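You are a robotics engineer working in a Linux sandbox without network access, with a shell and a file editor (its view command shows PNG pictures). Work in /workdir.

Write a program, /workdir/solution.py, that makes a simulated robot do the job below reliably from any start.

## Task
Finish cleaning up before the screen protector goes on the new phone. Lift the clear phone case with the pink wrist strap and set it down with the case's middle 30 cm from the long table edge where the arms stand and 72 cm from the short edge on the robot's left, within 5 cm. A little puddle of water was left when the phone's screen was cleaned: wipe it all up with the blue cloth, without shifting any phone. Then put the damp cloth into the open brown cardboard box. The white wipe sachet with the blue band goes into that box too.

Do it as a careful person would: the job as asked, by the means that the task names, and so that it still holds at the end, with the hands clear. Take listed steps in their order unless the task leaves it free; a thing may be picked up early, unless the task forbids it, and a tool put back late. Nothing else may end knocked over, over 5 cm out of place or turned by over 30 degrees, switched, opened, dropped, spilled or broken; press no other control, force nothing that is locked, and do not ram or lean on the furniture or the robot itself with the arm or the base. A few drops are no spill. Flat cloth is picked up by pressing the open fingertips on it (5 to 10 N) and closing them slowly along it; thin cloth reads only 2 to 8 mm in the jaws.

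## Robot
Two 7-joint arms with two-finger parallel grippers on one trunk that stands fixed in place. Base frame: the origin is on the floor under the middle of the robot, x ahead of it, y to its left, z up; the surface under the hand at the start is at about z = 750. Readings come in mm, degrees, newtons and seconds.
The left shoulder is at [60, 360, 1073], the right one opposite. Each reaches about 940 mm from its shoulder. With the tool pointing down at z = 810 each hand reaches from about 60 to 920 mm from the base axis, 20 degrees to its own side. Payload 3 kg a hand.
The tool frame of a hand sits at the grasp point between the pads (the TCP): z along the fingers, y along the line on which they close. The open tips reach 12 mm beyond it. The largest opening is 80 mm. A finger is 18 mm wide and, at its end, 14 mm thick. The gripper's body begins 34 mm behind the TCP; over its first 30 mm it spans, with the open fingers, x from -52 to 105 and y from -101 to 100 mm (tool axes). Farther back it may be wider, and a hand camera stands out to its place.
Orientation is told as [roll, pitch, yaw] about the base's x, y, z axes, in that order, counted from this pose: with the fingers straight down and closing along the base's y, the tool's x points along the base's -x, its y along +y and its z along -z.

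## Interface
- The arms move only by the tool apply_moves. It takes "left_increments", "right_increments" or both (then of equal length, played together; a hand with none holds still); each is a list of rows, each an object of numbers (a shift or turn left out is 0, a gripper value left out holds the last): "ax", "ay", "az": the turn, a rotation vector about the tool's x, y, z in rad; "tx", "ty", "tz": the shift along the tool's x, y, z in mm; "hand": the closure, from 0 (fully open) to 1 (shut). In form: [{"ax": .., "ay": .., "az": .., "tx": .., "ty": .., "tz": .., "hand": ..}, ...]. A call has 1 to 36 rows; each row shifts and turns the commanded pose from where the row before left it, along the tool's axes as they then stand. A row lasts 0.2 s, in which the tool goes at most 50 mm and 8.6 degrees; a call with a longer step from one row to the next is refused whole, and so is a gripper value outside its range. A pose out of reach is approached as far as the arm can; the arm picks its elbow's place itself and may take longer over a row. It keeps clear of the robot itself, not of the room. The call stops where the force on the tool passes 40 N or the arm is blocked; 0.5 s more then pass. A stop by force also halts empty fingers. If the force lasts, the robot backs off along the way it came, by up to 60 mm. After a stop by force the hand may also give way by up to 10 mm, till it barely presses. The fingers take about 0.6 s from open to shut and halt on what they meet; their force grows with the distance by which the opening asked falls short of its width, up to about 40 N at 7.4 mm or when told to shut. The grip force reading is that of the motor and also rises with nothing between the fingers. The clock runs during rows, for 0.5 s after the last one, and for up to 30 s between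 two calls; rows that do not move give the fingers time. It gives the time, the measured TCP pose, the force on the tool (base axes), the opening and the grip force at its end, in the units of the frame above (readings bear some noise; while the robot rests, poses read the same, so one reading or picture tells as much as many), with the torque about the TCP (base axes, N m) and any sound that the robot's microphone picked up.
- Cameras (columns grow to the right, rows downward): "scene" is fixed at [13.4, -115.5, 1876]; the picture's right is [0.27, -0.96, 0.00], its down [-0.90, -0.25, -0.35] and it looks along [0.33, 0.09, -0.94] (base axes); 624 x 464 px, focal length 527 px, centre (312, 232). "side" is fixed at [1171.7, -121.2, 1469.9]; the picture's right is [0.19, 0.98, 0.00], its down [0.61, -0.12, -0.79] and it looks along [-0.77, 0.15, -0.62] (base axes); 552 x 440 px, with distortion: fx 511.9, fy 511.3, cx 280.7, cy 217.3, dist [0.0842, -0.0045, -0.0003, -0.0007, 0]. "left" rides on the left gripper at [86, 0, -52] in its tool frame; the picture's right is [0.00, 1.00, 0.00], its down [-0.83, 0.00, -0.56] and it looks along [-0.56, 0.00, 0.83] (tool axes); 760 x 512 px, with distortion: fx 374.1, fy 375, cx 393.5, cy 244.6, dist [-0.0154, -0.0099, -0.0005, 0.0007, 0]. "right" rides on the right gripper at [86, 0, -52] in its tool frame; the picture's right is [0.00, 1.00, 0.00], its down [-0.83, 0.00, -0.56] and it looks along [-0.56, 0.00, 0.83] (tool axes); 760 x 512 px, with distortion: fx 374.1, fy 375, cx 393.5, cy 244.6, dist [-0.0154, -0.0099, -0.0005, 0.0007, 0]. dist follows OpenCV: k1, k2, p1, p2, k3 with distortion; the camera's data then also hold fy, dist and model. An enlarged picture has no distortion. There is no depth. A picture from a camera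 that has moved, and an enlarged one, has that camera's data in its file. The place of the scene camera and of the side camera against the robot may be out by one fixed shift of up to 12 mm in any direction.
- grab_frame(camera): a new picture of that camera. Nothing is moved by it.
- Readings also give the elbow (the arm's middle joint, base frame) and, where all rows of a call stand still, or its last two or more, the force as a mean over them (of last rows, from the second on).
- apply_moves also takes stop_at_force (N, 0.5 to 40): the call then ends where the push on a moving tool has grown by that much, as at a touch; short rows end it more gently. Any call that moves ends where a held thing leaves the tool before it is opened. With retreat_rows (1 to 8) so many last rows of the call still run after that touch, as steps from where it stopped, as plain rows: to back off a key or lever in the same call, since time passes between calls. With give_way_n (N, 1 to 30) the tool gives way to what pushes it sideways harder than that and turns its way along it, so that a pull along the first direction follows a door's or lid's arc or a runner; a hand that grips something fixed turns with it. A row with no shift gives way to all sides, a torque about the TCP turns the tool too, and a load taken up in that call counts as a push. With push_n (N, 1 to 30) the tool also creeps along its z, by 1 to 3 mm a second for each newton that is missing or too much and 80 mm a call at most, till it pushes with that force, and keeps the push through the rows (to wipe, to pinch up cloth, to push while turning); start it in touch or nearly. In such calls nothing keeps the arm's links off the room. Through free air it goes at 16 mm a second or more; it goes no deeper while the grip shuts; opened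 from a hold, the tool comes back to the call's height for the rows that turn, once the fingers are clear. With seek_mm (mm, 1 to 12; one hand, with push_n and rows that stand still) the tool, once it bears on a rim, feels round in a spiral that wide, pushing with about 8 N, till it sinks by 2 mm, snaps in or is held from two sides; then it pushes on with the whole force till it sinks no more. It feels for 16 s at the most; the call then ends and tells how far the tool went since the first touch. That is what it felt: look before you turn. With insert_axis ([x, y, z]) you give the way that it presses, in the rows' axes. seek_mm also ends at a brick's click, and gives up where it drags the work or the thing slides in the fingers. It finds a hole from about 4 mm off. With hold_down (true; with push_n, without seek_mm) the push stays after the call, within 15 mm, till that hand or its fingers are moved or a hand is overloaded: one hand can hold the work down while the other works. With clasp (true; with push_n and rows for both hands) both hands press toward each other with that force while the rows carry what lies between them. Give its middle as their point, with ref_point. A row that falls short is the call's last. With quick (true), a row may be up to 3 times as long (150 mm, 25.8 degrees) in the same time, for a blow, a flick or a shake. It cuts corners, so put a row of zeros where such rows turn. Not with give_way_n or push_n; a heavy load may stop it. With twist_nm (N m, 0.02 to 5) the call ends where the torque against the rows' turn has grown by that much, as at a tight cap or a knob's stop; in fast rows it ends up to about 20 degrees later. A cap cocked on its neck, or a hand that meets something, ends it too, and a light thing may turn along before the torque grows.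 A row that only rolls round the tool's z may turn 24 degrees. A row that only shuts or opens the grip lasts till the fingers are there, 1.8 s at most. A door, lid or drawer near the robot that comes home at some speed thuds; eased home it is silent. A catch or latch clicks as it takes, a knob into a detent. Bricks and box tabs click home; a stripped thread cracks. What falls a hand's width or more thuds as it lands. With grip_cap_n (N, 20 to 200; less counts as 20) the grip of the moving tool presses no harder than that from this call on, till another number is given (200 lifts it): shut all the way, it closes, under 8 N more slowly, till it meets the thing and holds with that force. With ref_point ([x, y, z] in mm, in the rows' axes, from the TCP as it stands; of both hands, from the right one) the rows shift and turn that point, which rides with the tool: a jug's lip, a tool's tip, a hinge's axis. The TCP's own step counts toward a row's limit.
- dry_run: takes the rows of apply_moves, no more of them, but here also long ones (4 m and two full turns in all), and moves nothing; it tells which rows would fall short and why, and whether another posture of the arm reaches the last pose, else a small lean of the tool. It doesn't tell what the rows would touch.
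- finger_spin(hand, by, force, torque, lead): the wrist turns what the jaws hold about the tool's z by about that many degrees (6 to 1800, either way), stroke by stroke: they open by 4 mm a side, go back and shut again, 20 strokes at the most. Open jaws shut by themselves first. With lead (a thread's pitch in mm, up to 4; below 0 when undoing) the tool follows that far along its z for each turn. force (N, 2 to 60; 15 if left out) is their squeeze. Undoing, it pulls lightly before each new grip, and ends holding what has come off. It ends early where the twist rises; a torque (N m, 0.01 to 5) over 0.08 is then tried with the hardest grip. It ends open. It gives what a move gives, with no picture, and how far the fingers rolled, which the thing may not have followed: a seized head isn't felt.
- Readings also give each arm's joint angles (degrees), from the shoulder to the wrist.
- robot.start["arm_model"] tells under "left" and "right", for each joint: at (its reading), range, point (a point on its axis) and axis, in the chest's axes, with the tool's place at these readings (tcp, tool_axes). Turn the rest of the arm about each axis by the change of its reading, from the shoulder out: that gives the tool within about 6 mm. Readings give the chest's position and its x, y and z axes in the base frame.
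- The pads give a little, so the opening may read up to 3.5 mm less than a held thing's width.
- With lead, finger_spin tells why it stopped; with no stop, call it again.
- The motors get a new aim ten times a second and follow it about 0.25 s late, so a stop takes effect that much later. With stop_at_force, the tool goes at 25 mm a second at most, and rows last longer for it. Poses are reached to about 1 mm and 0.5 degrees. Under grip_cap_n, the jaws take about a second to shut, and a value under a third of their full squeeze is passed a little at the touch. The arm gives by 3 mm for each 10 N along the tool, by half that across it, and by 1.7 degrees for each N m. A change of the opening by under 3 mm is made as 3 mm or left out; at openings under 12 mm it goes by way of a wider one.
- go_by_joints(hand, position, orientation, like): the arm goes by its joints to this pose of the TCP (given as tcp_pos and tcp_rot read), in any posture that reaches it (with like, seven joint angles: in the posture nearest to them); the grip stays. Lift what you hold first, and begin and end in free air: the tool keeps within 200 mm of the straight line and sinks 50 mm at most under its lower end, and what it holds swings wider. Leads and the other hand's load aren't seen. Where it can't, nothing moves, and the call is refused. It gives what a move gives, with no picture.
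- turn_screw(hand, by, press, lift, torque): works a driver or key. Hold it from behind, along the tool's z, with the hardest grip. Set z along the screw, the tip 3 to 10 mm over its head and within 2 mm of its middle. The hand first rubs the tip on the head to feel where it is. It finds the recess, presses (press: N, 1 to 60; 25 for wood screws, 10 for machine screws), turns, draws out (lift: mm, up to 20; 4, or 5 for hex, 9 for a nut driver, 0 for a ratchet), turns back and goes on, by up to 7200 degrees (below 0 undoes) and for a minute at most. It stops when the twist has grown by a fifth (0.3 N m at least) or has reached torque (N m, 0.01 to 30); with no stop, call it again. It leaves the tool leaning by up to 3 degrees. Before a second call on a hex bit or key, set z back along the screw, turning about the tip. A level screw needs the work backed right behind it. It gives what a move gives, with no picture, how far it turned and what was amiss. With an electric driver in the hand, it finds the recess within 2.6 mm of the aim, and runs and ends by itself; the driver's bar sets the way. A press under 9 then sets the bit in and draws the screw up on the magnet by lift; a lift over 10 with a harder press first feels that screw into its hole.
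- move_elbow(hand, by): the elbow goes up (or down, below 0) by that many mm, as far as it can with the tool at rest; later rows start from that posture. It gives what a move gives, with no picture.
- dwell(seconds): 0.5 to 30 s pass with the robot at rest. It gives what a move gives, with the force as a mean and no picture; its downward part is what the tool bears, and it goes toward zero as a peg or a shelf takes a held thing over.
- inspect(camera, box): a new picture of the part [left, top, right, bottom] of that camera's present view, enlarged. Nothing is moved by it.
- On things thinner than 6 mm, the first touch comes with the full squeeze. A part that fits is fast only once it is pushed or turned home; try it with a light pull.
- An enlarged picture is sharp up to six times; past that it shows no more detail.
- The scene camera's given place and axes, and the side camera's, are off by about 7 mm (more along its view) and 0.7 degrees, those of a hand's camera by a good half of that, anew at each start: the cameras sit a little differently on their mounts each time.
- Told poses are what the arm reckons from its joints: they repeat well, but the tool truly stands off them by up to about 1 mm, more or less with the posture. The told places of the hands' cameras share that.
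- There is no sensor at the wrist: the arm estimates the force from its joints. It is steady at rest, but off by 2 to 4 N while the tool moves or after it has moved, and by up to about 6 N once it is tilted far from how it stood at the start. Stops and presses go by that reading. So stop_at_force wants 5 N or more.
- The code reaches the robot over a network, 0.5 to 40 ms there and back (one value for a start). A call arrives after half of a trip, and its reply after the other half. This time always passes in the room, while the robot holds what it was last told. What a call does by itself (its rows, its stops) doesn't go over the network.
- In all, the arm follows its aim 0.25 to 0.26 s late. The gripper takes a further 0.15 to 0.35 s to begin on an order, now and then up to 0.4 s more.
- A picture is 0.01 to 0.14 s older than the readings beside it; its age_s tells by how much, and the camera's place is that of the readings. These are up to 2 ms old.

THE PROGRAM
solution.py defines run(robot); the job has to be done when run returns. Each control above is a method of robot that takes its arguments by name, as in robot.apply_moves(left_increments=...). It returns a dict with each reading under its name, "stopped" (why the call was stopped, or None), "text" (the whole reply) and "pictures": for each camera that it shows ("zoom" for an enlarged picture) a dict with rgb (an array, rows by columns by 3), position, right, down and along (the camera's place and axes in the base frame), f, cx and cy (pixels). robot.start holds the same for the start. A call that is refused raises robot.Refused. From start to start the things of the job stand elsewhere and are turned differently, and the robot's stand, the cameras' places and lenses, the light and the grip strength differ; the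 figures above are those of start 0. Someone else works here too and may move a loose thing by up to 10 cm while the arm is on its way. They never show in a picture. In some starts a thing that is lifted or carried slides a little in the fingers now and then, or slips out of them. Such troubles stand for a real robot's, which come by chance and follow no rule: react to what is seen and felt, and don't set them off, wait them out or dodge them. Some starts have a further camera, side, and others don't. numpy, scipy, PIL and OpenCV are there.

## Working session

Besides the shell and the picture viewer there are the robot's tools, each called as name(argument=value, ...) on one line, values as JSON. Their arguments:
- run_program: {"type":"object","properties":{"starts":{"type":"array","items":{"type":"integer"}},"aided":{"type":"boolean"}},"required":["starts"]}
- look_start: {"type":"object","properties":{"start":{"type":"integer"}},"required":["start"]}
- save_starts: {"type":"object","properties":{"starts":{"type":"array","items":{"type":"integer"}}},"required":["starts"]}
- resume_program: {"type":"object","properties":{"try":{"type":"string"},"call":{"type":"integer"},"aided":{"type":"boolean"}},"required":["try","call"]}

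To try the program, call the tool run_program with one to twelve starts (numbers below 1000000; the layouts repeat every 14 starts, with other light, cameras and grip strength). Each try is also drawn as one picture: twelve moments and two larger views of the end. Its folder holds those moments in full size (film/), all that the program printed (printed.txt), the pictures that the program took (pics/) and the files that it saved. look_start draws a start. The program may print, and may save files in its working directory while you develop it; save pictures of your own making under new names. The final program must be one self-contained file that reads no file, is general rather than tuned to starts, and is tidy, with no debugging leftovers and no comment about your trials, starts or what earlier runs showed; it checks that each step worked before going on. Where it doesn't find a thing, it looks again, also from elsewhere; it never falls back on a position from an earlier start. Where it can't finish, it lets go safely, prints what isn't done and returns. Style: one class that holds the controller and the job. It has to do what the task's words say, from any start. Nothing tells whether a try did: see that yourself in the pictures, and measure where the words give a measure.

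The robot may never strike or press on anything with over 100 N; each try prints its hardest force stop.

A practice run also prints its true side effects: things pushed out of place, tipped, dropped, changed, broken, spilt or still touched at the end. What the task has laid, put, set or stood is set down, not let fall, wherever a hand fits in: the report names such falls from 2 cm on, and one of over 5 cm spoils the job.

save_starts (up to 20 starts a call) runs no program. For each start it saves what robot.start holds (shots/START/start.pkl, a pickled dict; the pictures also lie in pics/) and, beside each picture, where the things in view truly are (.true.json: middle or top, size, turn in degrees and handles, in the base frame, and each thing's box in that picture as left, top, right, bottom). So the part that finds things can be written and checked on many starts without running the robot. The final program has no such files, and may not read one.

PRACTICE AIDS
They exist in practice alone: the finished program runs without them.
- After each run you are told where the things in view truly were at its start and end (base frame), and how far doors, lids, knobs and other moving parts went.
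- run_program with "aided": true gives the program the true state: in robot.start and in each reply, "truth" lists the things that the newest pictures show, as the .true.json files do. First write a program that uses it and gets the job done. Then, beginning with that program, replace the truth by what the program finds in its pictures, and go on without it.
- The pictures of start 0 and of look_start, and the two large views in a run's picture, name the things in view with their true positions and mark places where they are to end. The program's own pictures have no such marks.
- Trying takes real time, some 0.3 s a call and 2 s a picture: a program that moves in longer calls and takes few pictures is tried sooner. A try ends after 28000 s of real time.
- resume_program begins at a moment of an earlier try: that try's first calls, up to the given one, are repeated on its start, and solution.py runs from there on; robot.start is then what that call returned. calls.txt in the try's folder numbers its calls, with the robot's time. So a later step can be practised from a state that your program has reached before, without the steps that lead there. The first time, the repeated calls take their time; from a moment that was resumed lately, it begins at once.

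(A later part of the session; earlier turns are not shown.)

```bash
cd /workdir; cat src/a_head.py src/b_motion.py
```

```text
"""Clear the desk before a screen protector goes on.

The case is moved to its place, the puddle is wiped off the phone, and the cloth and the wet-wipe
sachet go into the box. Everything is found with the two hand cameras. Lengths are in mm and angles
in degrees; a "pose" on the table is (x, y, heading) in the base frame.
"""
import itertools

import cv2
import numpy as np
from scipy import ndimage
from scipy.spatial.transform import Rotation


class DeskCleanup:
    """Controller, vision and job.

    A mishap raises RuntimeError, and the step is begun afresh. Where a thing, or a way to handle it,
    is not found, LookupError is raised, and the step is given up sooner.
    """

    # Heights.
    TABLE = 750.0
    TIP = 12.0
    ON_TABLE = TABLE + TIP
    RIM = TABLE + 130.0
    OVER_BOX = RIM + 45.0
    SCREEN = TABLE + 10.0

    # The robot.
    SHOULDER = {"left": np.array([60.0, 360.0]), "right": np.array([60.0, -360.0])}
    PARK = {"left": ((410.0, 630.0, 1170.0), -72.0, -8.0), "right": ((410.0, -630.0, 1170.0), 68.0, -5.0)}
    WRIST_MIDDLE = {"left": -45.0, "right": 45.0}
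    WRIST_SWING = 145.0
    WRIST_HEIGHT = 207.0
    WRIST_OFFSET = 88.0
    SHOULDER_HEIGHT = 1073.0
    REACH = (275.0, 698.0)
    CAMERA_PLACE = np.array([86.0, 0.0, -52.0])
    CAMERA_AXIS = np.array([-0.56, 0.0, 0.83])
    CAMERA_DOWN_PITCH = 34.0
    HAND_BLOCKS = (
        ((-10, 10), (-56, 56), (-32, 12)),
        ((-20, 20), (-102, 102), (-108, -32)),
        ((-53, -28), (-16, 16), (-80, -37)),
        ((74, 108), (-14, 14), (-80, -41)),
        ((-45, 45), (-45, 45), (-230, -105)),
        ((-25, 25), (-90, 90), (-155, -112)),
    )

    # The things, as half sizes along and across their heading.
    CASE = (83.5, 40.3)
    CASE_HOLDS = ((25.0, 39.5), (45.0, 39.5), (0.0, 39.5), (45.0, -39.5))
    STRAP_LENGTH = 130.0
    PHONE = (81.0, 37.2)
    SACHET = (25.0, 27.5)
    SACHET_BAND = 16.0
    BOX_RIM = np.array([105.0, 77.5])
    BOX_FLAPS = np.array([122.5, 94.0])
    FLAP_DROP = 73.0
    CLOTH = (76.0, 76.0)

    # The job.
    GOAL_FROM_EDGES = (300.0, -720.0)
    GOAL_TOLERANCE = 32.0
    BOX_MARGIN = 14.0
    SEAT_ANGLE = 32.0
    CASE_CARRY = TABLE + 165.0
    CASE_GLIDE = ((120.0, CASE_CARRY), (60.0, ON_TABLE + 45.0), (0.0, ON_TABLE + 11.0))
    CARRY = {"case": RIM + 160.0, "cloth": RIM + 125.0, "sachet": RIM + 30.0}
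    RELEASE = RIM - 24.0
    PATIENCE = 8
    SURE = {"case": 0.65, "phone": 1.4, "sachet": 0.85, "cloth": 4000}
    SURVEY = (("left", (380.0, 250.0), 520.0, 0.0), ("left", (620.0, 200.0), 560.0, 12.0),
              ("right", (380.0, -250.0), 520.0, 0.0), ("right", (620.0, -250.0), 560.0, 12.0))

    def __init__(self, robot):
        self.robot = robot
        self.state = robot.start
        self.hand_points = np.array([
            point for block in self.HAND_BLOCKS for point in itertools.product(
                *(np.linspace(low, high, int(np.ceil((high - low) / 25)) + 1) for low, high in block))])
        self.postures = {hand: list(self.state[hand + "_joint angles"]) for hand in self.SHOULDER}
        self.stuck = set()
        self.camera_errors = {}
        self.surveys = 0
        self.table = None
        self.box = None
        self.box_without_sachet = None
        self.clutter = None
        self.water = None
        self.places = {}
        self.grips = {}
        self.approach = 80.0
        self.taken = set()
        self.case_laid = False
        self.mishaps = 0

    # ------------------------------------------------------------------ geometry

    @staticmethod
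    def axes(yaw, pitch=0.0, roll=0.0):
        """The tool's axes as columns; a positive pitch raises the camera's side."""
        turn = Rotation.from_euler("xyz", [roll, pitch, yaw], degrees=True)
        return turn.as_matrix() @ np.diag([-1.0, 1.0, -1.0])

    @staticmethod
    def spin(angle):
        cos, sin = np.cos(np.radians(angle)), np.sin(np.radians(angle))
        return np.array([[cos, -sin], [sin, cos]])

    @staticmethod
    def wrap(angle, period=360.0):
        return (angle + period / 2) % period - period / 2

    @staticmethod
    def at_height(points, z):
        points = np.asarray(points, float)
        return np.concatenate([points, np.full(points.shape[:-1] + (1,), float(z))], axis=-1)

    @staticmethod
    def corners(half):
        return np.array([[1, 1], [1, -1], [-1, -1], [-1, 1]]) * np.asarray(half)

    @staticmethod
    def lattice(along, across):
        return np.stack(np.meshgrid(along, across, indexing="ij"), axis=-1)

    @staticmethod
    def gap(first, second):
        return float(np.hypot(first[0] - second[0], first[1] - second[1]))

    @staticmethod
    def bearing(vectors):
        return np.degrees(np.arctan2(vectors[..., 1], vectors[..., 0]))

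    def to_base(self, pose, points):
        return np.asarray(points, float) @ self.spin(pose[2]).T + np.asarray(pose[:2])

    def to_local(self, pose, points):
        return (np.asarray(points, float) - np.asarray(pose[:2])) @ self.spin(pose[2])

    def outside(self, pose, half, points, radius=0.0):
        """Signed distance of points from a rounded rectangle, below zero inside it."""
        excess = np.abs(self.to_local(pose, points)) - np.asarray(half) + radius
        return np.linalg.norm(np.maximum(excess, 0), axis=-1) + np.minimum(excess.max(-1), 0) - radius

    def on_table(self, points):
        """How far points lie inside the table's near and left edges."""
        local = self.to_local(self.table, points)
        return np.minimum(local[..., 0], -local[..., 1])

    def from_box(self, points):
        """Distance of points in space from the box, whose flaps hang outward from its rim."""
        above = points[..., 2] - self.RIM
        flare = np.clip(-above / self.FLAP_DROP, 0, 1)[..., None] * (self.BOX_FLAPS - self.BOX_RIM)
        aside = np.minimum(*(self.outside(self.box, self.BOX_RIM + flare * side, points[..., :2])
                             for side in np.eye(2)))
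        return np.where(above > 0, np.hypot(np.maximum(aside, 0), above), aside)

    def from_things(self, points, but=()):
        """Distance of points on the table from the known flat things."""
        nearest = np.full(np.shape(points)[:-1], np.inf)
        for name, half in (("phone", self.PHONE), ("sachet", self.SACHET), ("cloth", self.CLOTH),
                           ("case", self.CASE)):
            if name in self.places and name not in but:
                distance = self.outside(self.places[name], half, points)
                nearest = np.minimum(nearest, np.abs(distance) if name == "case" else distance)
        return nearest

    def hand_clearance(self, position, yaw, pitch=0.0):
        """Distance between the box and the hand, for one TCP position or an array of them."""
        body = self.hand_points @ self.axes(yaw, pitch).T
        return self.from_box(np.asarray(position, float)[..., None, :] + body).min(-1)

    def wrist_turn(self, hand, position, yaw):
        """How far a yaw lies from the middle of the wrist's range at that position, and that middle."""
        middle = self.bearing(np.asarray(position, float)[..., :2] - self.SHOULDER[hand]) + self.WRIST_MIDDLE[hand]
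        return self.wrap(yaw - middle), middle

    def reaches(self, hand, position, yaw, pitch=0.0):
        """Whether the arm takes this pose without folding up, stretching out or overturning its wrist."""
        fingers = self.axes(yaw, pitch)[:, 2]
        arm = np.asarray(position, float) - self.WRIST_HEIGHT * fingers - (*self.SHOULDER[hand], self.SHOULDER_HEIGHT)
        along = arm @ fingers
        aside = np.linalg.norm(arm - along[..., None] * fingers, axis=-1)
        return ((np.linalg.norm(arm[..., :2], axis=-1) >= self.REACH[0])
                & (np.hypot(along, aside - self.WRIST_OFFSET) <= self.REACH[1])
                & (np.abs(self.wrist_turn(hand, position, yaw)[0]) <= self.WRIST_SWING))

    def crampedness(self, hand, places):
        """A cost for places so near the shoulder that the arm is almost folded up."""
        return 2 * np.maximum(self.REACH[0] + 30 - np.linalg.norm(places[..., :2] - self.SHOULDER[hand], axis=-1), 0)

    def fits(self, hand, position, yaw, pitch=0.0, margin=BOX_MARGIN):
        return self.reaches(hand, position, yaw, pitch) & (self.hand_clearance(position, yaw, pitch) > margin)

    def round_box(self, start, end, margin):
        """Points that lead from start to end past the box on the robot's side."""
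        line = np.linspace(start, end, 40)
        if self.outside(self.box, self.BOX_RIM, line[4:-4]).min() > margin:
            return []
        rays = np.array([self.spin(angle)[:, 0] for angle in np.arange(22.5, 360, 45)])
        ring = self.to_base(self.box, np.sign(rays) * self.BOX_RIM + 1.1 * margin * rays)
        course = (*(start + end) / 2, self.bearing(end - start))
        side = np.sign(self.to_local(course, (0.0, self.box[1]))[1])
        points = np.vstack([start, end, ring[side * self.to_local(course, ring)[:, 1] > 5]])
        hull = [points[index] for index in cv2.convexHull(points.astype(np.float32), returnPoints=False).ravel()
                if index > 1]
        return sorted(hull, key=lambda point: -abs(self.bearing(self.to_local(course, point))))

    @staticmethod
    def nearest_hand(place):
        return "left" if place[1] > 0 else "right"

    @staticmethod
    def other_hand(hand):
        return "right" if hand == "left" else "left"

    # ------------------------------------------------------------------ motion

    def position(self, hand):
        return np.array(self.state[hand + "_tcp_pos"], float)

    def yaw(self, hand):
        return self.state[hand + "_tcp_rot"][2]

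    def pitch(self, hand):
        return self.state[hand + "_tcp_rot"][1]

    def opening(self, hand):
        return self.state[hand + "_opening"]

    def holds(self, hand):
        """Whether the jaws still read the width of the thing that they took."""
        return hand in self.grips and self.opening(hand) > self.grips[hand]["least"]

    def play(self, hand, rows, **options):
        """Run rows on one arm and return why they stopped early, if they did."""
        for first in range(0, len(rows), 36):
            self.state = self.robot.apply_moves(**{hand + "_increments": rows[first:first + 36]}, **options)
            if self.state["stopped"]:
                break
        stopped = self.state["stopped"]
        if hand in self.grips:
            if stopped and "left the tool" in stopped:
                self.state = self.robot.dwell(seconds=1.0)
            if not self.holds(hand):
                self.note_fall(hand)
        return stopped

    def note_fall(self, hand):
        """Expect what has slipped below the hand, or, where the box is there, on the table before it."""
        grip = self.grips.pop(hand)
        track = np.linspace(self.position(hand), grip["from"], 30)[:, :2]
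        beside = self.outside(self.box, self.BOX_RIM, track) > 55
        self.places[grip["name"]] = np.array([*track[beside.argmax()], 0.0])
        raise RuntimeError("the %s slipped out of the fingers" % grip["name"])

    def path_rows(self, hand, start, angles, target, yaw, pitch, step, turn_step=8.0):
        """Rows for a straight move that starts and ends gently and keeps the wrist in its range."""
        roll0, pitch0, yaw0 = angles
        first = np.array([sum(self.wrist_turn(hand, start, yaw0)), pitch0, roll0])
        last = np.array([sum(self.wrist_turn(hand, target, yaw)), pitch, 0.0])
        count = int(np.ceil(max(np.linalg.norm(target - start) / step, np.linalg.norm(last - first) / turn_step, 1)))
        shares = np.array([0.5] + [1.0] * (count - 1) + [0.5] if count > 1 else [1.0])
        rows, frame, done = [], self.axes(*first), 0.0
        for share in shares / shares.sum():
            done += share
            following = self.axes(*(first + (last - first) * done))
            shift = frame.T @ (target - start) * share
            turn = Rotation.from_matrix(frame.T @ following).as_rotvec()
            rows.append(dict(zip(("tx", "ty", "tz", "ax", "ay", "az"), map(float, (*shift, *turn)))))
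            frame = following
        return rows

    def way_rows(self, hand, way, step, turn_step=8.0):
        """Rows from the present pose through way points (position, yaw, pitch)."""
        rows, start, angles = [], self.position(hand), self.state[hand + "_tcp_rot"]
        for position, yaw, pitch in way:
            rows += self.path_rows(hand, start, angles, np.array(position, float), yaw, pitch, step, turn_step)
            start, angles = np.array(position, float), (0.0, pitch, yaw)
        return rows

    def can_follow(self, hand, way):
        """Whether, by a dry run, the arm gets down to the first way point and through the others."""
        self.park(self.other_hand(hand))
        position, yaw, pitch = way[0]
        rows = self.way_rows(hand, [((*position[:2], self.OVER_BOX), yaw, pitch), *way], 1000.0, 100.0)
        try:
            return "fall short" not in self.robot.dry_run(**{hand + "_increments": rows})["text"]
        except self.robot.Refused:
            return False

    def workable(self, plans):
        """Of plans (cost, hand, way), the hand and the way of the cheapest that the arm can follow."""
        for _, hand, way in sorted(plans, key=lambda plan: plan[0])[:30]:
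            if self.can_follow(hand, way):
                return hand, way
        return None, None

    def move(self, hand, target, yaw=None, pitch=0.0, step=45.0, opening=None):
        """Move in a straight line through free air and check the arrival."""
        target = np.array(target, float)
        yaw = self.yaw(hand) if yaw is None else yaw
        for _ in range(3):
            rows = self.way_rows(hand, [(target, yaw, pitch)], step)
            if opening is not None and hand not in self.grips:
                rows[0]["hand"] = 1 - opening / 80
            stopped = self.play(hand, rows)
            if stopped and "left the tool" not in stopped:
                raise RuntimeError("the %s arm was stopped: %s" % (hand, stopped))
            if np.linalg.norm(self.position(hand) - target) < 6 and abs(self.wrap(self.yaw(hand) - yaw)) < 4:
                return
        self.stuck.add(hand)
        raise RuntimeError("the %s hand does not reach its aim" % hand)

    def follow(self, hand, way, step):
        """Pass through way points without a halt."""
        if self.play(hand, self.way_rows(hand, way, step)) or np.linalg.norm(self.position(hand) - way[-1][0]) > 30:
            self.stuck.add(hand)
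            raise RuntimeError("the %s hand was held up on its way" % hand)

    def rise(self, hand, z, step=35.0):
        here = self.position(hand)
        if here[2] < z - 3:
            self.move(hand, (here[0], here[1], z), pitch=self.pitch(hand), step=step)

    def park(self, hand):
        """Move a hand out of the way, to where its camera watches the table."""
        if np.linalg.norm(self.position(hand) - self.PARK[hand][0]) > 20:
            self.rise(hand, self.OVER_BOX + 40)
            self.move(hand, *self.PARK[hand], opening=80.0)

    def travel(self, hand, target, yaw, pitch=0.0, opening=None):
        """Go up, across and down, so that the hand and what hangs from it pass over the box."""
        self.park(self.other_hand(hand))
        clear, step = (self.CARRY[self.grips[hand]["name"]], 30.0) if hand in self.grips else (self.OVER_BOX, 45.0)
        self.rise(hand, clear, step)
        self.move(hand, (target[0], target[1], max(target[2], clear)), yaw, pitch, step, opening)
        if target[2] < clear:
            self.move(hand, target, yaw, pitch, step=30.0)

    def shift_rows(self, hand, shift, step):
        """Rows for a shift in base axes from the commanded pose, which keeps a push as it is."""
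        count = max(1, int(np.ceil(np.linalg.norm(shift) / step)))
        local = self.axes(*self.state[hand + "_tcp_rot"][::-1]).T @ np.array(shift, float) / count
        return [dict(zip(("tx", "ty", "tz"), map(float, local))) for _ in range(count)]

    def sink(self, hand, lowest, step, force):
        """Go down slowly, at most to that height; tell whether the hand came to bear on something."""
        for _ in range(3):
            depth = self.position(hand)[2] - lowest
            stopped = self.play(hand, self.shift_rows(hand, (0, 0, -depth), step), stop_at_force=force)
            if not stopped or "as much as was asked" in stopped:
                return bool(stopped) or self.position(hand)[2] > lowest + 3
        raise RuntimeError("the %s hand could not go down gently" % hand)

    def touch_down(self, hand, expected, step=1.0, force=5):
        """The height at which the hand bears on something; a touch well above the expected one is felt twice."""
        for again in (False, True):
            if again:
                self.play(hand, self.shift_rows(hand, (0, 0, 2), 2))
            if not self.sink(hand, expected - 5, step, force):
                raise RuntimeError("the %s hand met nothing on its way down" % hand)
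            if self.position(hand)[2] < expected + 5:
                break
        return self.position(hand)[2]

    def press(self, hand, force):
        """Deepen a touch in tiny steps until the hand bears on it with about that force."""
        resting = min(self.state[hand + "_contact_force"][2], 2.0)
        for _ in range(12):
            if self.state[hand + "_contact_force"][2] > resting + force:
                break
            self.play(hand, self.shift_rows(hand, (0, 0, -0.3), 1) + [{}])

    def set_jaws(self, hand, opening):
        self.grips.pop(hand, None)
        self.play(hand, [{"hand": 1 - opening / 80}, {}])

    def take(self, hand, name, least, most):
        """Note a thing as held if the jaws read a fitting width; a thin one is held till they are shut."""
        if not least < self.opening(hand) < most:
            raise RuntimeError("the jaws missed the %s" % name)
        self.grips[hand] = {"name": name, "least": least if least > 2 else 0.15,
                            "from": self.position(hand), "yaw": self.yaw(hand)}
        self.taken.add(name)

    def let_go(self, hand, opening):
        """Open the jaws and rise; where the cloth clings to the fingers, go back and shake it off."""
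        is_cloth = hand in self.grips and self.grips[hand]["name"] == "cloth"
        low = self.position(hand)
        for _ in range(3):
            self.set_jaws(hand, opening)
            self.state = self.robot.dwell(seconds=0.7)
            self.rise(hand, low[2] + 30, 10.0)
            self.rise(hand, self.OVER_BOX, 25.0)
            if not (is_cloth and self.cloth_clings(hand)):
                return
            opening = 80.0
            self.move(hand, low + (0, 0, 20), step=15.0, opening=opening)
            self.play(hand, [{"tz": -70.0}, {}, {"tz": 70.0}, {}] * 3, quick=True)

    def put_back(self, hand):
        """Return a held thing to where it was taken."""
        if self.holds(hand):
            grip = self.grips[hand]
            if self.gap(self.position(hand), grip["from"]) > 30:
                self.unwind(hand)
                self.travel(hand, (*grip["from"][:2], self.CARRY[grip["name"]]), grip["yaw"])
            self.move(hand, grip["from"] + (0, 0, 25), grip["yaw"], step=20.0)
            self.sink(hand, grip["from"][2], 1.0, 7)
            self.places[grip["name"]] = np.array([*grip["from"][:2], 0.0])

    def back_off(self, hand):
        if self.position(hand)[2] < self.OVER_BOX - 3 or hand in self.grips:
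            self.let_go(hand, self.approach)

    def unwind(self, hand):
        """Bring an arm that has run into a joint's limit back to an easy posture."""
        if hand in self.stuck:
            self.play(hand, self.shift_rows(hand, (0, 0, max(self.RIM + 130 - self.position(hand)[2], 0)), 25.0))
            self.state = self.robot.go_by_joints(hand=hand, position=[450.0, self.SHOULDER[hand][1], 1150.0],
                                                 orientation=[0.0, 0.0, 0.0], like=self.postures[hand])
            self.stuck.remove(hand)

    def recover(self):
        """Put back what is still held, then free the fingers and raise both hands."""
        for hand, action in itertools.product(self.SHOULDER, (self.put_back, self.back_off, self.unwind)):
            try:
                action(hand)
            except (RuntimeError, self.robot.Refused) as trouble:
                print("While recovering:", trouble)
```

```bash
cd /workdir; cat src/c_vision.py
```

```text
    # ------------------------------------------------------------------ pictures

    @staticmethod
    def project(picture, points):
        """Pixel positions of points in the base frame."""
        ray = np.asarray(points, float) - picture["position"]
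        depth = np.maximum(ray @ picture["along"], 1.0)
        x = np.clip(ray @ picture["right"] / depth, -1.6, 1.6)
        y = np.clip(ray @ picture["down"] / depth, -1.6, 1.6)
        if picture.get("dist") is not None:
            k1, k2, p1, p2, k3 = picture["dist"]
            r = x * x + y * y
            gain = 1 + r * (k1 + r * (k2 + r * k3))
            x, y = (x * gain + 2 * p1 * x * y + p2 * (r + 2 * x * x),
                    y * gain + 2 * p2 * x * y + p1 * (r + 2 * y * y))
        return np.stack([picture["cx"] + picture["f"] * x,
                         picture["cy"] + picture.get("fy", picture["f"]) * y], axis=-1)

    def silhouette(self, picture, points):
        """Mask of the convex body spanned by points in the base frame."""
        mask = np.zeros(picture["rgb"].shape[:2], np.uint8)
        hull = cv2.convexHull(np.round(self.project(picture, points) * 8).astype(np.int32))
        return cv2.fillConvexPoly(mask, hull, 1, shift=3) > 0

    def tool_silhouette(self, picture, hand, points):
        frame = self.axes(*self.state[hand + "_tcp_rot"][::-1])
        return self.silhouette(picture, self.position(hand) + np.array(list(points)) @ frame.T)

    def prepare(self, picture, hand):
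        """Correct the camera's place and add which pixels the fingers and their load leave free."""
        picture = dict(picture)
        error = self.camera_errors.get(hand, (0.0, 0.0))
        picture["position"] = picture["position"] - error[0] * picture["right"] - error[1] * picture["down"]
        half = self.opening(hand) / 2
        bodies = [[(x, side * (half + y), z) for x in (-13, 14) for y, z in ((-5, 16), (19, 16), (-5, -34), (32, -34))]
                  for side in (-1, 1)]
        if hand in self.grips:
            bodies.append(itertools.product((-30, 30), (-half - 3, half + 3), (-15, 25)))
        picture["free"] = ~np.any([self.tool_silhouette(picture, hand, body) for body in bodies], axis=0)
        return picture

    def grab(self, hand):
        return self.prepare(self.robot.grab_frame(camera=hand)["pictures"][hand], hand)

    def enlarge(self, hand, picture, points):
        """An enlarged picture of the part of the present view that shows these points."""
        pixels = self.project(picture, points)
        size = picture["rgb"].shape[1::-1]
        low, high = np.clip(pixels.min(0), 0, size).astype(int), np.clip(pixels.max(0), 0, size).astype(int)
        if (high - low).min() < 30:
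            return picture
        reply = self.robot.inspect(camera=hand, box=[*map(int, low), *map(int, high)])
        return self.prepare(reply["pictures"]["zoom"], hand)

    def viewpoint(self, place, distance, tilt, yaw):
        """TCP position, yaw and pitch that aim the camera at a place, straight down or tilted forward."""
        pitch = self.CAMERA_DOWN_PITCH - tilt
        frame = self.axes(yaw, pitch)
        camera = self.at_height(place[:2], self.TABLE) - distance * frame @ self.CAMERA_AXIS
        return camera - frame @ self.CAMERA_PLACE, yaw, pitch

    def look(self, hand, place, distance, tilt=0.0, yaw=0.0):
        self.travel(hand, *self.viewpoint(place, distance, tilt, yaw), opening=80.0)
        return self.grab(hand)

    def look_at(self, hand, place, distance):
        """Look at a place from as nearly above it as the arm comfortably gets."""
        arm = np.array(place[:2]) - self.SHOULDER[hand]
        toward = self.bearing(arm)
        for tilt, yaw in ((0, 0), (0, toward + 2 * self.WRIST_MIDDLE[hand]), (12, toward), (24, toward)):
            position, _, pitch = self.viewpoint(place, distance, tilt, yaw)
            if self.reaches(hand, position, yaw, pitch):
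                break
        return self.look(hand, place, distance, tilt, yaw)

    def top_view(self, picture, pose, half, z, res):
        """The level z as seen from above, with rows along the pose's heading and columns across it."""
        grid = self.lattice(*(np.arange(-reach, reach + res / 2, res) for reach in half))
        points = self.to_base(pose, grid)
        pixels = self.project(picture, self.at_height(points, z)).astype(np.float32)
        source = picture["rgb"].astype(np.float32)
        pixels_per_cell = res * picture["f"] / max(picture["position"][2] - z, 50.0)
        if pixels_per_cell > 1.2:
            source = cv2.GaussianBlur(source, (0, 0), 0.35 * pixels_per_cell)
        rgb = cv2.remap(source, pixels, None, cv2.INTER_LINEAR, borderMode=cv2.BORDER_REPLICATE)
        free = cv2.remap(picture["free"].astype(np.uint8), pixels, None, cv2.INTER_NEAREST) > 0
        return {"rgb": rgb, "free": free, "points": points, "grid": grid, "res": res}

    @staticmethod
    def disc(size):
        size = max(3, int(round(size)) | 1)
        return cv2.getStructuringElement(cv2.MORPH_ELLIPSE, (size, size))

    @staticmethod
    def blueness(rgb):
        red, green, blue = rgb[..., 0], rgb[..., 1], rgb[..., 2]
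        lead = np.minimum((blue - red) / (blue + red + 60) - 0.14, 2 * (blue - green) / (blue + green + 60) - 0.04)
        return np.clip(lead / 0.08, 0, 1)

    @staticmethod
    def pinkness(rgb):
        return ((rgb[..., 0] + rgb[..., 2]) / 2 - rgb[..., 1]) / (rgb.mean(-1) + 30)

    @staticmethod
    def edges(view, level, weak):
        """Direction of rising brightness, of length near 1 on any edge stronger than `weak` a cell."""
        smooth = cv2.GaussianBlur(np.log(level + 15), (0, 0), 0.9)
        rise = np.stack(np.gradient(smooth))
        return rise / np.sqrt((rise ** 2).sum(0) + weak ** 2) * view["free"]

    # ------------------------------------------------------------------ finding the things

    def evidence(self, name, view):
        """Maps of what speaks for the outline of that thing."""
        rgb = view["rgb"]
        if name == "case":
            pink = self.pinkness(cv2.GaussianBlur(rgb, (0, 0), max(0.7, 1.2 / view["res"])))
            ridge = cv2.morphologyEx(pink, cv2.MORPH_TOPHAT, self.disc(15 / view["res"]))
            return [np.clip((ridge - 0.015) / 0.05, 0, 1) * view["free"]]
        if name == "puddle":
            return self.edges(view, rgb.mean(-1), 0.04)
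        if name == "phone":
            along, across = self.edges(view, rgb.mean(-1), 0.03)
            return [along ** 2 - across ** 2, 2 * along * across]
        return [*self.edges(view, rgb[..., 2], 0.05), self.blueness(rgb) * view["free"]]

    def template(self, name, heading, res):
        """Filters that go with the maps of evidence; a full match scores about 1.

        A puddle is round, so its radius stands in for the heading.
        """
        half, radius = {"case": (np.subtract(self.CASE, 1), 11), "phone": (self.PHONE, 9),
                        "puddle": ((heading, heading), heading)}.get(name, (self.SACHET, 0))
        cells = int((np.hypot(*half) + 10) / res)
        grid = self.lattice(*[np.arange(-cells, cells + 1) * res] * 2)
        distance = self.outside((0, 0, heading), half, grid, radius)
        width = max(0.8 * res, 1.3)
        line = np.exp(-0.5 * (distance / width) ** 2)
        line /= line.sum()
        along, across = np.gradient(distance, res)
        if name == "case":
            flanks = np.exp(-0.5 * ((np.abs(distance) - 8) / width) ** 2)
            return [line - 0.7 * flanks / flanks.sum()]
        if name == "puddle":
            return [-line * along, -line * across]
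        if name == "phone":
            return [line * (along ** 2 - across ** 2), line * 2 * along * across]
        inside = distance < -1
        band = inside & (self.to_local((0, 0, heading), grid)[..., 0] > half[0] - self.SACHET_BAND)
        body = inside & ~band
        if name == "sachet back":
            return [-line * along, -line * across, -0.5 * inside / inside.sum()]
        return [-0.6 * line * along, -0.6 * line * across, 0.5 * (band / band.sum() - body / body.sum())]

    def match(self, name, picture, centre, reach, headings, res, z, count=1):
        """The best few poses of a thing within reach of a centre, each with its score."""
        border = 106 if name in ("case", "phone") else 48
        view = self.top_view(picture, (centre[0], centre[1], 0), np.add(reach, border), z, res)
        maps = [layer.astype(np.float32) for layer in self.evidence(name, view)]
        scores = np.array([sum(cv2.filter2D(layer, -1, kernel.astype(np.float32), borderType=cv2.BORDER_CONSTANT)
                               for layer, kernel in zip(maps, self.template(name, heading, res)))
                           for heading in headings])
        allowed = (np.abs(view["grid"]) <= reach).all(-1) & (self.on_table(view["points"]) > -15)
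        best = np.where(allowed, scores.max(0), -1)
        found = []
        for _ in range(count):
            cell = np.unravel_index(best.argmax(), best.shape)
            place = view["points"][cell]
            found.append((best[cell], np.array([*place, headings[scores[:, cell[0], cell[1]].argmax()]])))
            best[np.linalg.norm(view["points"] - place, axis=-1) < 40] = -1
        return found

    def search_area(self, picture, near, reach):
        """Centre and reach of a search: round a place, or all that the picture shows of the table."""
        return (near, (reach, reach)) if near is not None else (picture["position"], (400, 520))

    def candidates(self, name, picture, near, z, least, reach=130):
        """Well fitting poses of a thing, best first."""
        headings = np.arange(0, 360, 10) if name.startswith("sachet") else np.arange(0, 180, 4)
        found = []
        for score, pose in self.match(name, picture, *self.search_area(picture, near, reach), headings, 2.0, z, 3):
            if score > 0.6 * least:
                fine = pose[2] + np.arange(-1, 1.01, 0.2) * (headings[1] * 0.75)
                depths = (0, -7, 7) if name == "case" else (0,)
                found.append(max((self.match(name, picture, pose, (5, 5), fine, 1.0, z + depth)[0] for depth in depths),
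                                 key=lambda item: item[0]))
        return sorted((item for item in found if item[0] > least), key=lambda item: -item[0])

    def see_case(self, picture, near=None):
        """Pose of the case, heading toward its strap."""
        for score, pose in self.candidates("case", picture, near, self.TABLE + 10, 0.48):
            view = self.top_view(picture, pose, (200, 100), self.TABLE + 5, 2.0)
            pink = self.pinkness(cv2.GaussianBlur(view["rgb"], (0, 0), 1.0))
            strap = (pink > np.median(pink) + 0.045) & view["free"] & (view["rgb"].mean(-1) > 45)
            along = view["grid"][..., 0]
            lead = strap[along > self.CASE[0] + 8].sum() - strap[along < -self.CASE[0] - 8].sum()
            if near is not None and abs(self.wrap(pose[2] - near[2], 180)) < 10 and self.gap(pose, near) < 20:
                lead += 150 * np.cos(np.radians(pose[2] - near[2]))
            return score, np.array([*pose[:2], self.wrap(pose[2] + 180 * (lead < 0))])
        return None

    def see_phone(self, picture, near=None):
        """Pose of the wet phone: the one at its known place, or else the one under a puddle."""
        if near is not None:
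            for score, pose in self.candidates("phone", picture, near, self.SCREEN, 0.3, 20):
                turn = self.wrap(pose[2] - near[2], 180)
                if abs(turn) < 10:
                    return score, np.array([*pose[:2], near[2] + turn])
        area = self.search_area(picture, near, 130)
        for roundness, puddle in self.match("puddle", picture, *area, np.arange(16, 37, 2), 2.0, self.SCREEN, 6):
            if roundness < 0.5:
                break
            for score, pose in self.candidates("phone", picture, puddle, self.SCREEN, 0.3, 55):
                view = self.top_view(picture, pose, np.subtract(self.PHONE, 6), self.SCREEN, 2.0)
                level = np.log(view["rgb"].mean(-1) + 15)
                radius = np.linalg.norm(view["points"] - puddle[:2], axis=-1)
                if radius.min() < 2:
                    glass, water = level[radius > puddle[2] + 6], np.median(level[radius < puddle[2]])
                    if np.percentile(glass, 75) + 0.2 < water < np.percentile(glass, 25) + 1.5:
                        return score + roundness, pose
        return None

    def see_water(self, picture, phone):
        """The screen as a top view with masks of the water and of what the hand and the cloth hide.

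        Water is lighter than the glass and sharply bounded, while reflections fade out softly.
        """
        view = self.top_view(picture, phone, np.subtract(self.PHONE, (9, 4)), self.SCREEN, 0.5)
        rgb = cv2.GaussianBlur(view["rgb"], (0, 0), 1.5)
        level = cv2.morphologyEx(np.log(rgb.mean(-1) + 15), cv2.MORPH_OPEN, self.disc(3))
        hidden = cv2.dilate(np.uint8(~view["free"] | (self.blueness(rgb) > 0.4)), self.disc(7)) > 0
        light = (level - ndimage.grey_opening(level, size=(151, 1)) > 0.25) & ~hidden
        slope = np.hypot(*np.gradient(level))
        labels, _ = ndimage.label(light)
        border = (cv2.erode(np.uint8(light | hidden), self.disc(3)) == 0) & light
        soft = [label for label in np.unique(labels[border])
                if np.percentile(slope[border & (labels == label)], 70) < 0.035]
        return dict(view, mask=light & ~np.isin(labels, soft), hidden=hidden)

    def see_sachet(self, picture, near=None, z=TABLE + 1.5):
        """Pose of the sachet, heading toward its blue band; near its last place also face down."""
        for score, pose in self.candidates("sachet", picture, near, z, 0.6):
            band = self.top_view(picture, (*self.to_base(pose, (17, 0)), pose[2]), (5, 23), z, 1.0)
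            if self.blueness(band["rgb"]).mean() > 0.3 and self.is_white(picture, pose, z, (-20, 5)):
                return score, pose
        if near is not None:
            for score, pose in self.candidates("sachet back", picture, near, z, 0.72):
                if all(self.is_white(picture, pose, z, part) for part in ((-21, -12), (-12, 12), (12, 21))):
                    return 0.5 * score, pose
        return None

    def is_white(self, picture, pose, z, part):
        """Whether that stretch of a sachet's face is colourless and lighter than the table round it."""
        view = self.top_view(picture, pose, (40, 40), z, 1.0)
        along, across = view["grid"][..., 0], np.abs(view["grid"][..., 1])
        face = np.median(view["rgb"][(along > part[0]) & (along < part[1]) & (across < 22)], axis=0)
        around = np.percentile(view["rgb"].mean(-1)[np.abs(view["grid"]).max(-1) > 33], 30)
        return np.ptp(face) < 0.36 * face.max() and face[0] < 1.2 * face[2] and face.mean() > 1.25 * around + 10

    def cloth_patch(self, picture, centre, reach):
        """The largest sharply bounded blue patch, as a top view with its mask; its folds may be paler."""
        view = self.top_view(picture, (centre[0], centre[1], 0), reach, self.TABLE + 3, 2.0)
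        rgb = cv2.GaussianBlur(view["rgb"], (0, 0), 1.0)
        tint = rgb[..., 2] - rgb[..., 0]
        deep = self.blueness(rgb) > 0.3
        for blue, least in ((tint > 0.07 * (rgb[..., 2] + rgb[..., 0] + 60), 3300), (self.blueness(rgb) > 0.6, 2000)):
            blue = cv2.morphologyEx(np.uint8(blue & view["free"]), cv2.MORPH_OPEN, self.disc(5))
            labels, count = ndimage.label(blue)
            for label in 1 + np.argsort(-np.bincount(labels.ravel(), minlength=count + 1)[1:]):
                patch = np.uint8(labels == label)
                if patch.sum() * 4 < least:
                    break
                ring = (cv2.dilate(patch, self.disc(13)) > cv2.dilate(patch, self.disc(5))) & view["free"]
                if (ring.any() and deep[patch > 0].mean() > 0.25 and np.median(tint[patch > 0]) > 25
                        and np.percentile(tint[ring], 70) < 0.3 * np.median(tint[patch > 0])):
                    return dict(view, mask=ndimage.binary_fill_holes(patch))
        return None

    def see_cloth(self, picture, near=None):
        """Pose of the blue cloth, scored by the area that shows."""
        view = self.cloth_patch(picture, *self.search_area(picture, near, 220))
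        if view is None:
            return None
        points = view["points"][view["mask"]]
        heading = cv2.minAreaRect(points.astype(np.float32))[2]
        return len(points), np.array([*points.mean(0), self.wrap(heading, 90)])

    def cloth_clings(self, hand):
        picture = self.grab(hand)
        half = self.opening(hand) / 2 + 25
        jaws = self.tool_silhouette(picture, hand, itertools.product((-15, 15), (-half, half), (-25, 14)))
        return (self.blueness(picture["rgb"].astype(np.float32))[jaws & picture["free"]] > 0.6).mean() > 0.1

    def box_outline(self, pose):
        low = self.RIM - self.FLAP_DROP
        levels = ((self.BOX_RIM, self.RIM), (self.BOX_RIM, self.TABLE),
                  ((self.BOX_FLAPS[0], self.BOX_RIM[1]), low), ((self.BOX_RIM[0], self.BOX_FLAPS[1]), low))
        return np.vstack([self.at_height(self.to_base(pose, self.corners(half)), z) for half, z in levels])

    def cardboard(self, picture, near):
        """Per pixel +1 for cardboard brown, -1 for anything else and 0 where the table is not in view."""
        rgb = cv2.GaussianBlur(picture["rgb"].astype(np.float32), (0, 0), 1.5)
        red, blue = rgb[..., 0], rgb[..., 2]
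        rows, columns = np.indices(red.shape)
        rays = (picture["along"] * picture["f"] + np.multiply.outer(columns - picture["cx"], picture["right"])
                + np.multiply.outer(rows - picture["cy"], picture["down"]))
        sink = np.maximum(-rays[..., 2:], 1.0) / (picture["position"][2] - self.TABLE)
        shown = picture["free"] & (self.on_table(picture["position"][:2] + rays[..., :2] / sink) > 8)
        warmth = (red - blue) / (red + blue + 70)
        shown &= self.blueness(rgb) < 0.9
        table = shown if near is None else shown & ~self.silhouette(picture, self.box_outline(near))
        usual = np.percentile(warmth[table], 40) if table.any() else 0.0
        return np.clip((warmth - usual - 0.065) / 0.025, -1, 1) * shown

    def see_box(self, pictures, near=None):
        """Pose of the box, fitted to its brown silhouette."""
        maps = [self.cardboard(picture, near) for picture in pictures]

        def support(pose):
            return sum(brown[self.silhouette(picture, self.box_outline(pose))].sum()
                       for picture, brown in zip(pictures, maps))

        if near is None:
            grid = self.lattice(np.arange(200, 1000, 10.0), np.arange(-700, 700, 10.0))
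            votes = sum(cv2.remap(brown, self.project(picture, self.at_height(grid, self.RIM - 40)).astype(np.float32),
                                  None, cv2.INTER_NEAREST) for picture, brown in zip(pictures, maps))
            votes = cv2.blur(np.where(self.on_table(grid) > 0, votes, -1), (17, 17))
            near = grid[np.unravel_index(votes.argmax(), votes.shape)]
        fits = []
        for heading in (near[2:] if len(near) > 2 else (0, 45, 90, 135)):
            pose = np.array([near[0], near[1], heading], float)
            score = support(pose)
            for step in (16, 8, 4, 2, 1):
                for _ in range(12):
                    trials = pose + np.vstack([np.eye(3), -np.eye(3)]) * (step, step, step / 2)
                    scores = [support(trial) for trial in trials]
                    if max(scores) <= score:
                        break
                    score, pose = max(scores), trials[np.argmax(scores)]
            fits.append((score, pose))
        score, pose = max(fits, key=lambda fit: fit[0])
        seen = sum(np.abs(brown[self.silhouette(picture, self.box_outline(pose))]).sum()
                   for picture, brown in zip(pictures, maps))
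        return pose if seen > 5000 and score > 0.6 * seen else None

    def line_profile(self, picture, pose, half):
        """For each line along the pose's heading, the share of it that shows as an edge."""
        view = self.top_view(picture, pose, half, self.TABLE, 2.0)
        free = cv2.erode(view["free"].astype(np.uint8), self.disc(5)) > 0
        along, across = self.edges(view, view["rgb"][..., :2].mean(-1), 0.03)
        share = ((across ** 2 - along ** 2) * free).sum(0) / np.maximum(free.sum(0), 0.6 * len(free))
        return share, view["points"][len(free) // 2]

    def see_table(self, pictures):
        """Pose of the table's near left corner, from its two edges in the survey pictures."""
        left_edges, near_edges = [], []
        for picture in pictures:
            x, y = picture["position"][:2]
            if y > 0:
                lines = []
                for heading in np.arange(-10, 10.1, 0.5):
                    share, points = self.line_profile(picture, (x + 130, 450, heading), (240, 260))
                    lines.append((share.max(), heading, *points[share.argmax()]))
                if max(lines)[0] > 0.45:
                    left_edges.append(max(lines)[1:])
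        if not left_edges:
            return None
        heading, *on_left = np.mean(left_edges, axis=0)
        for picture in pictures:
            x, y = picture["position"][:2]
            if x < 470:
                middle = np.clip(y, -100, on_left[1] - 330)
                profiles = [self.line_profile(picture, (270, middle, heading - 90 + lean), (320, 110))
                            for lean in (0, -0.5, 0.5, -1, 1)]
                share = np.max([profile[0] for profile in profiles], axis=0)
                peaks = np.flatnonzero((share > 0.55) & (share == ndimage.maximum_filter1d(share, 5)))
                if len(peaks):
                    near_edges.append(profiles[0][1][peaks[-1]])
        if not near_edges:
            return None
        ahead = self.to_local((0, 0, heading), near_edges)[:, 0]
        aside = self.to_local((0, 0, heading), on_left)[1]
        return np.array([*self.to_base((0, 0, heading), (ahead[ahead > ahead.max() - 18].mean(), aside)), heading])

    def see_clutter(self, pictures, centre, reach):
        """A map of the sharp outlines that show on the table in every picture that covers them."""
        seen, marked = False, True
        for picture in pictures:
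            view = self.top_view(picture, (centre[0], centre[1], 0), reach, self.TABLE + 2, 2.0)
            strength = (self.edges(view, view["rgb"].max(-1), 0.09) ** 2).sum(0)
            outline = cv2.dilate((strength > 0.5).astype(np.uint8), self.disc(1 + len(pictures))) > 0
            seen, marked = seen | view["free"], marked & (outline | ~view["free"])
        return {"mask": seen & marked, "origin": view["points"][0, 0]}

    @staticmethod
    def cluttered(clutter, points):
        """The share of these points (along their last but one axis) that lie on clutter."""
        cells = np.round((points - clutter["origin"]) / 2.0).astype(int)
        cells = np.clip(cells, 0, np.subtract(clutter["mask"].shape, 1))
        return clutter["mask"][cells[..., 0], cells[..., 1]].mean(-1)
```

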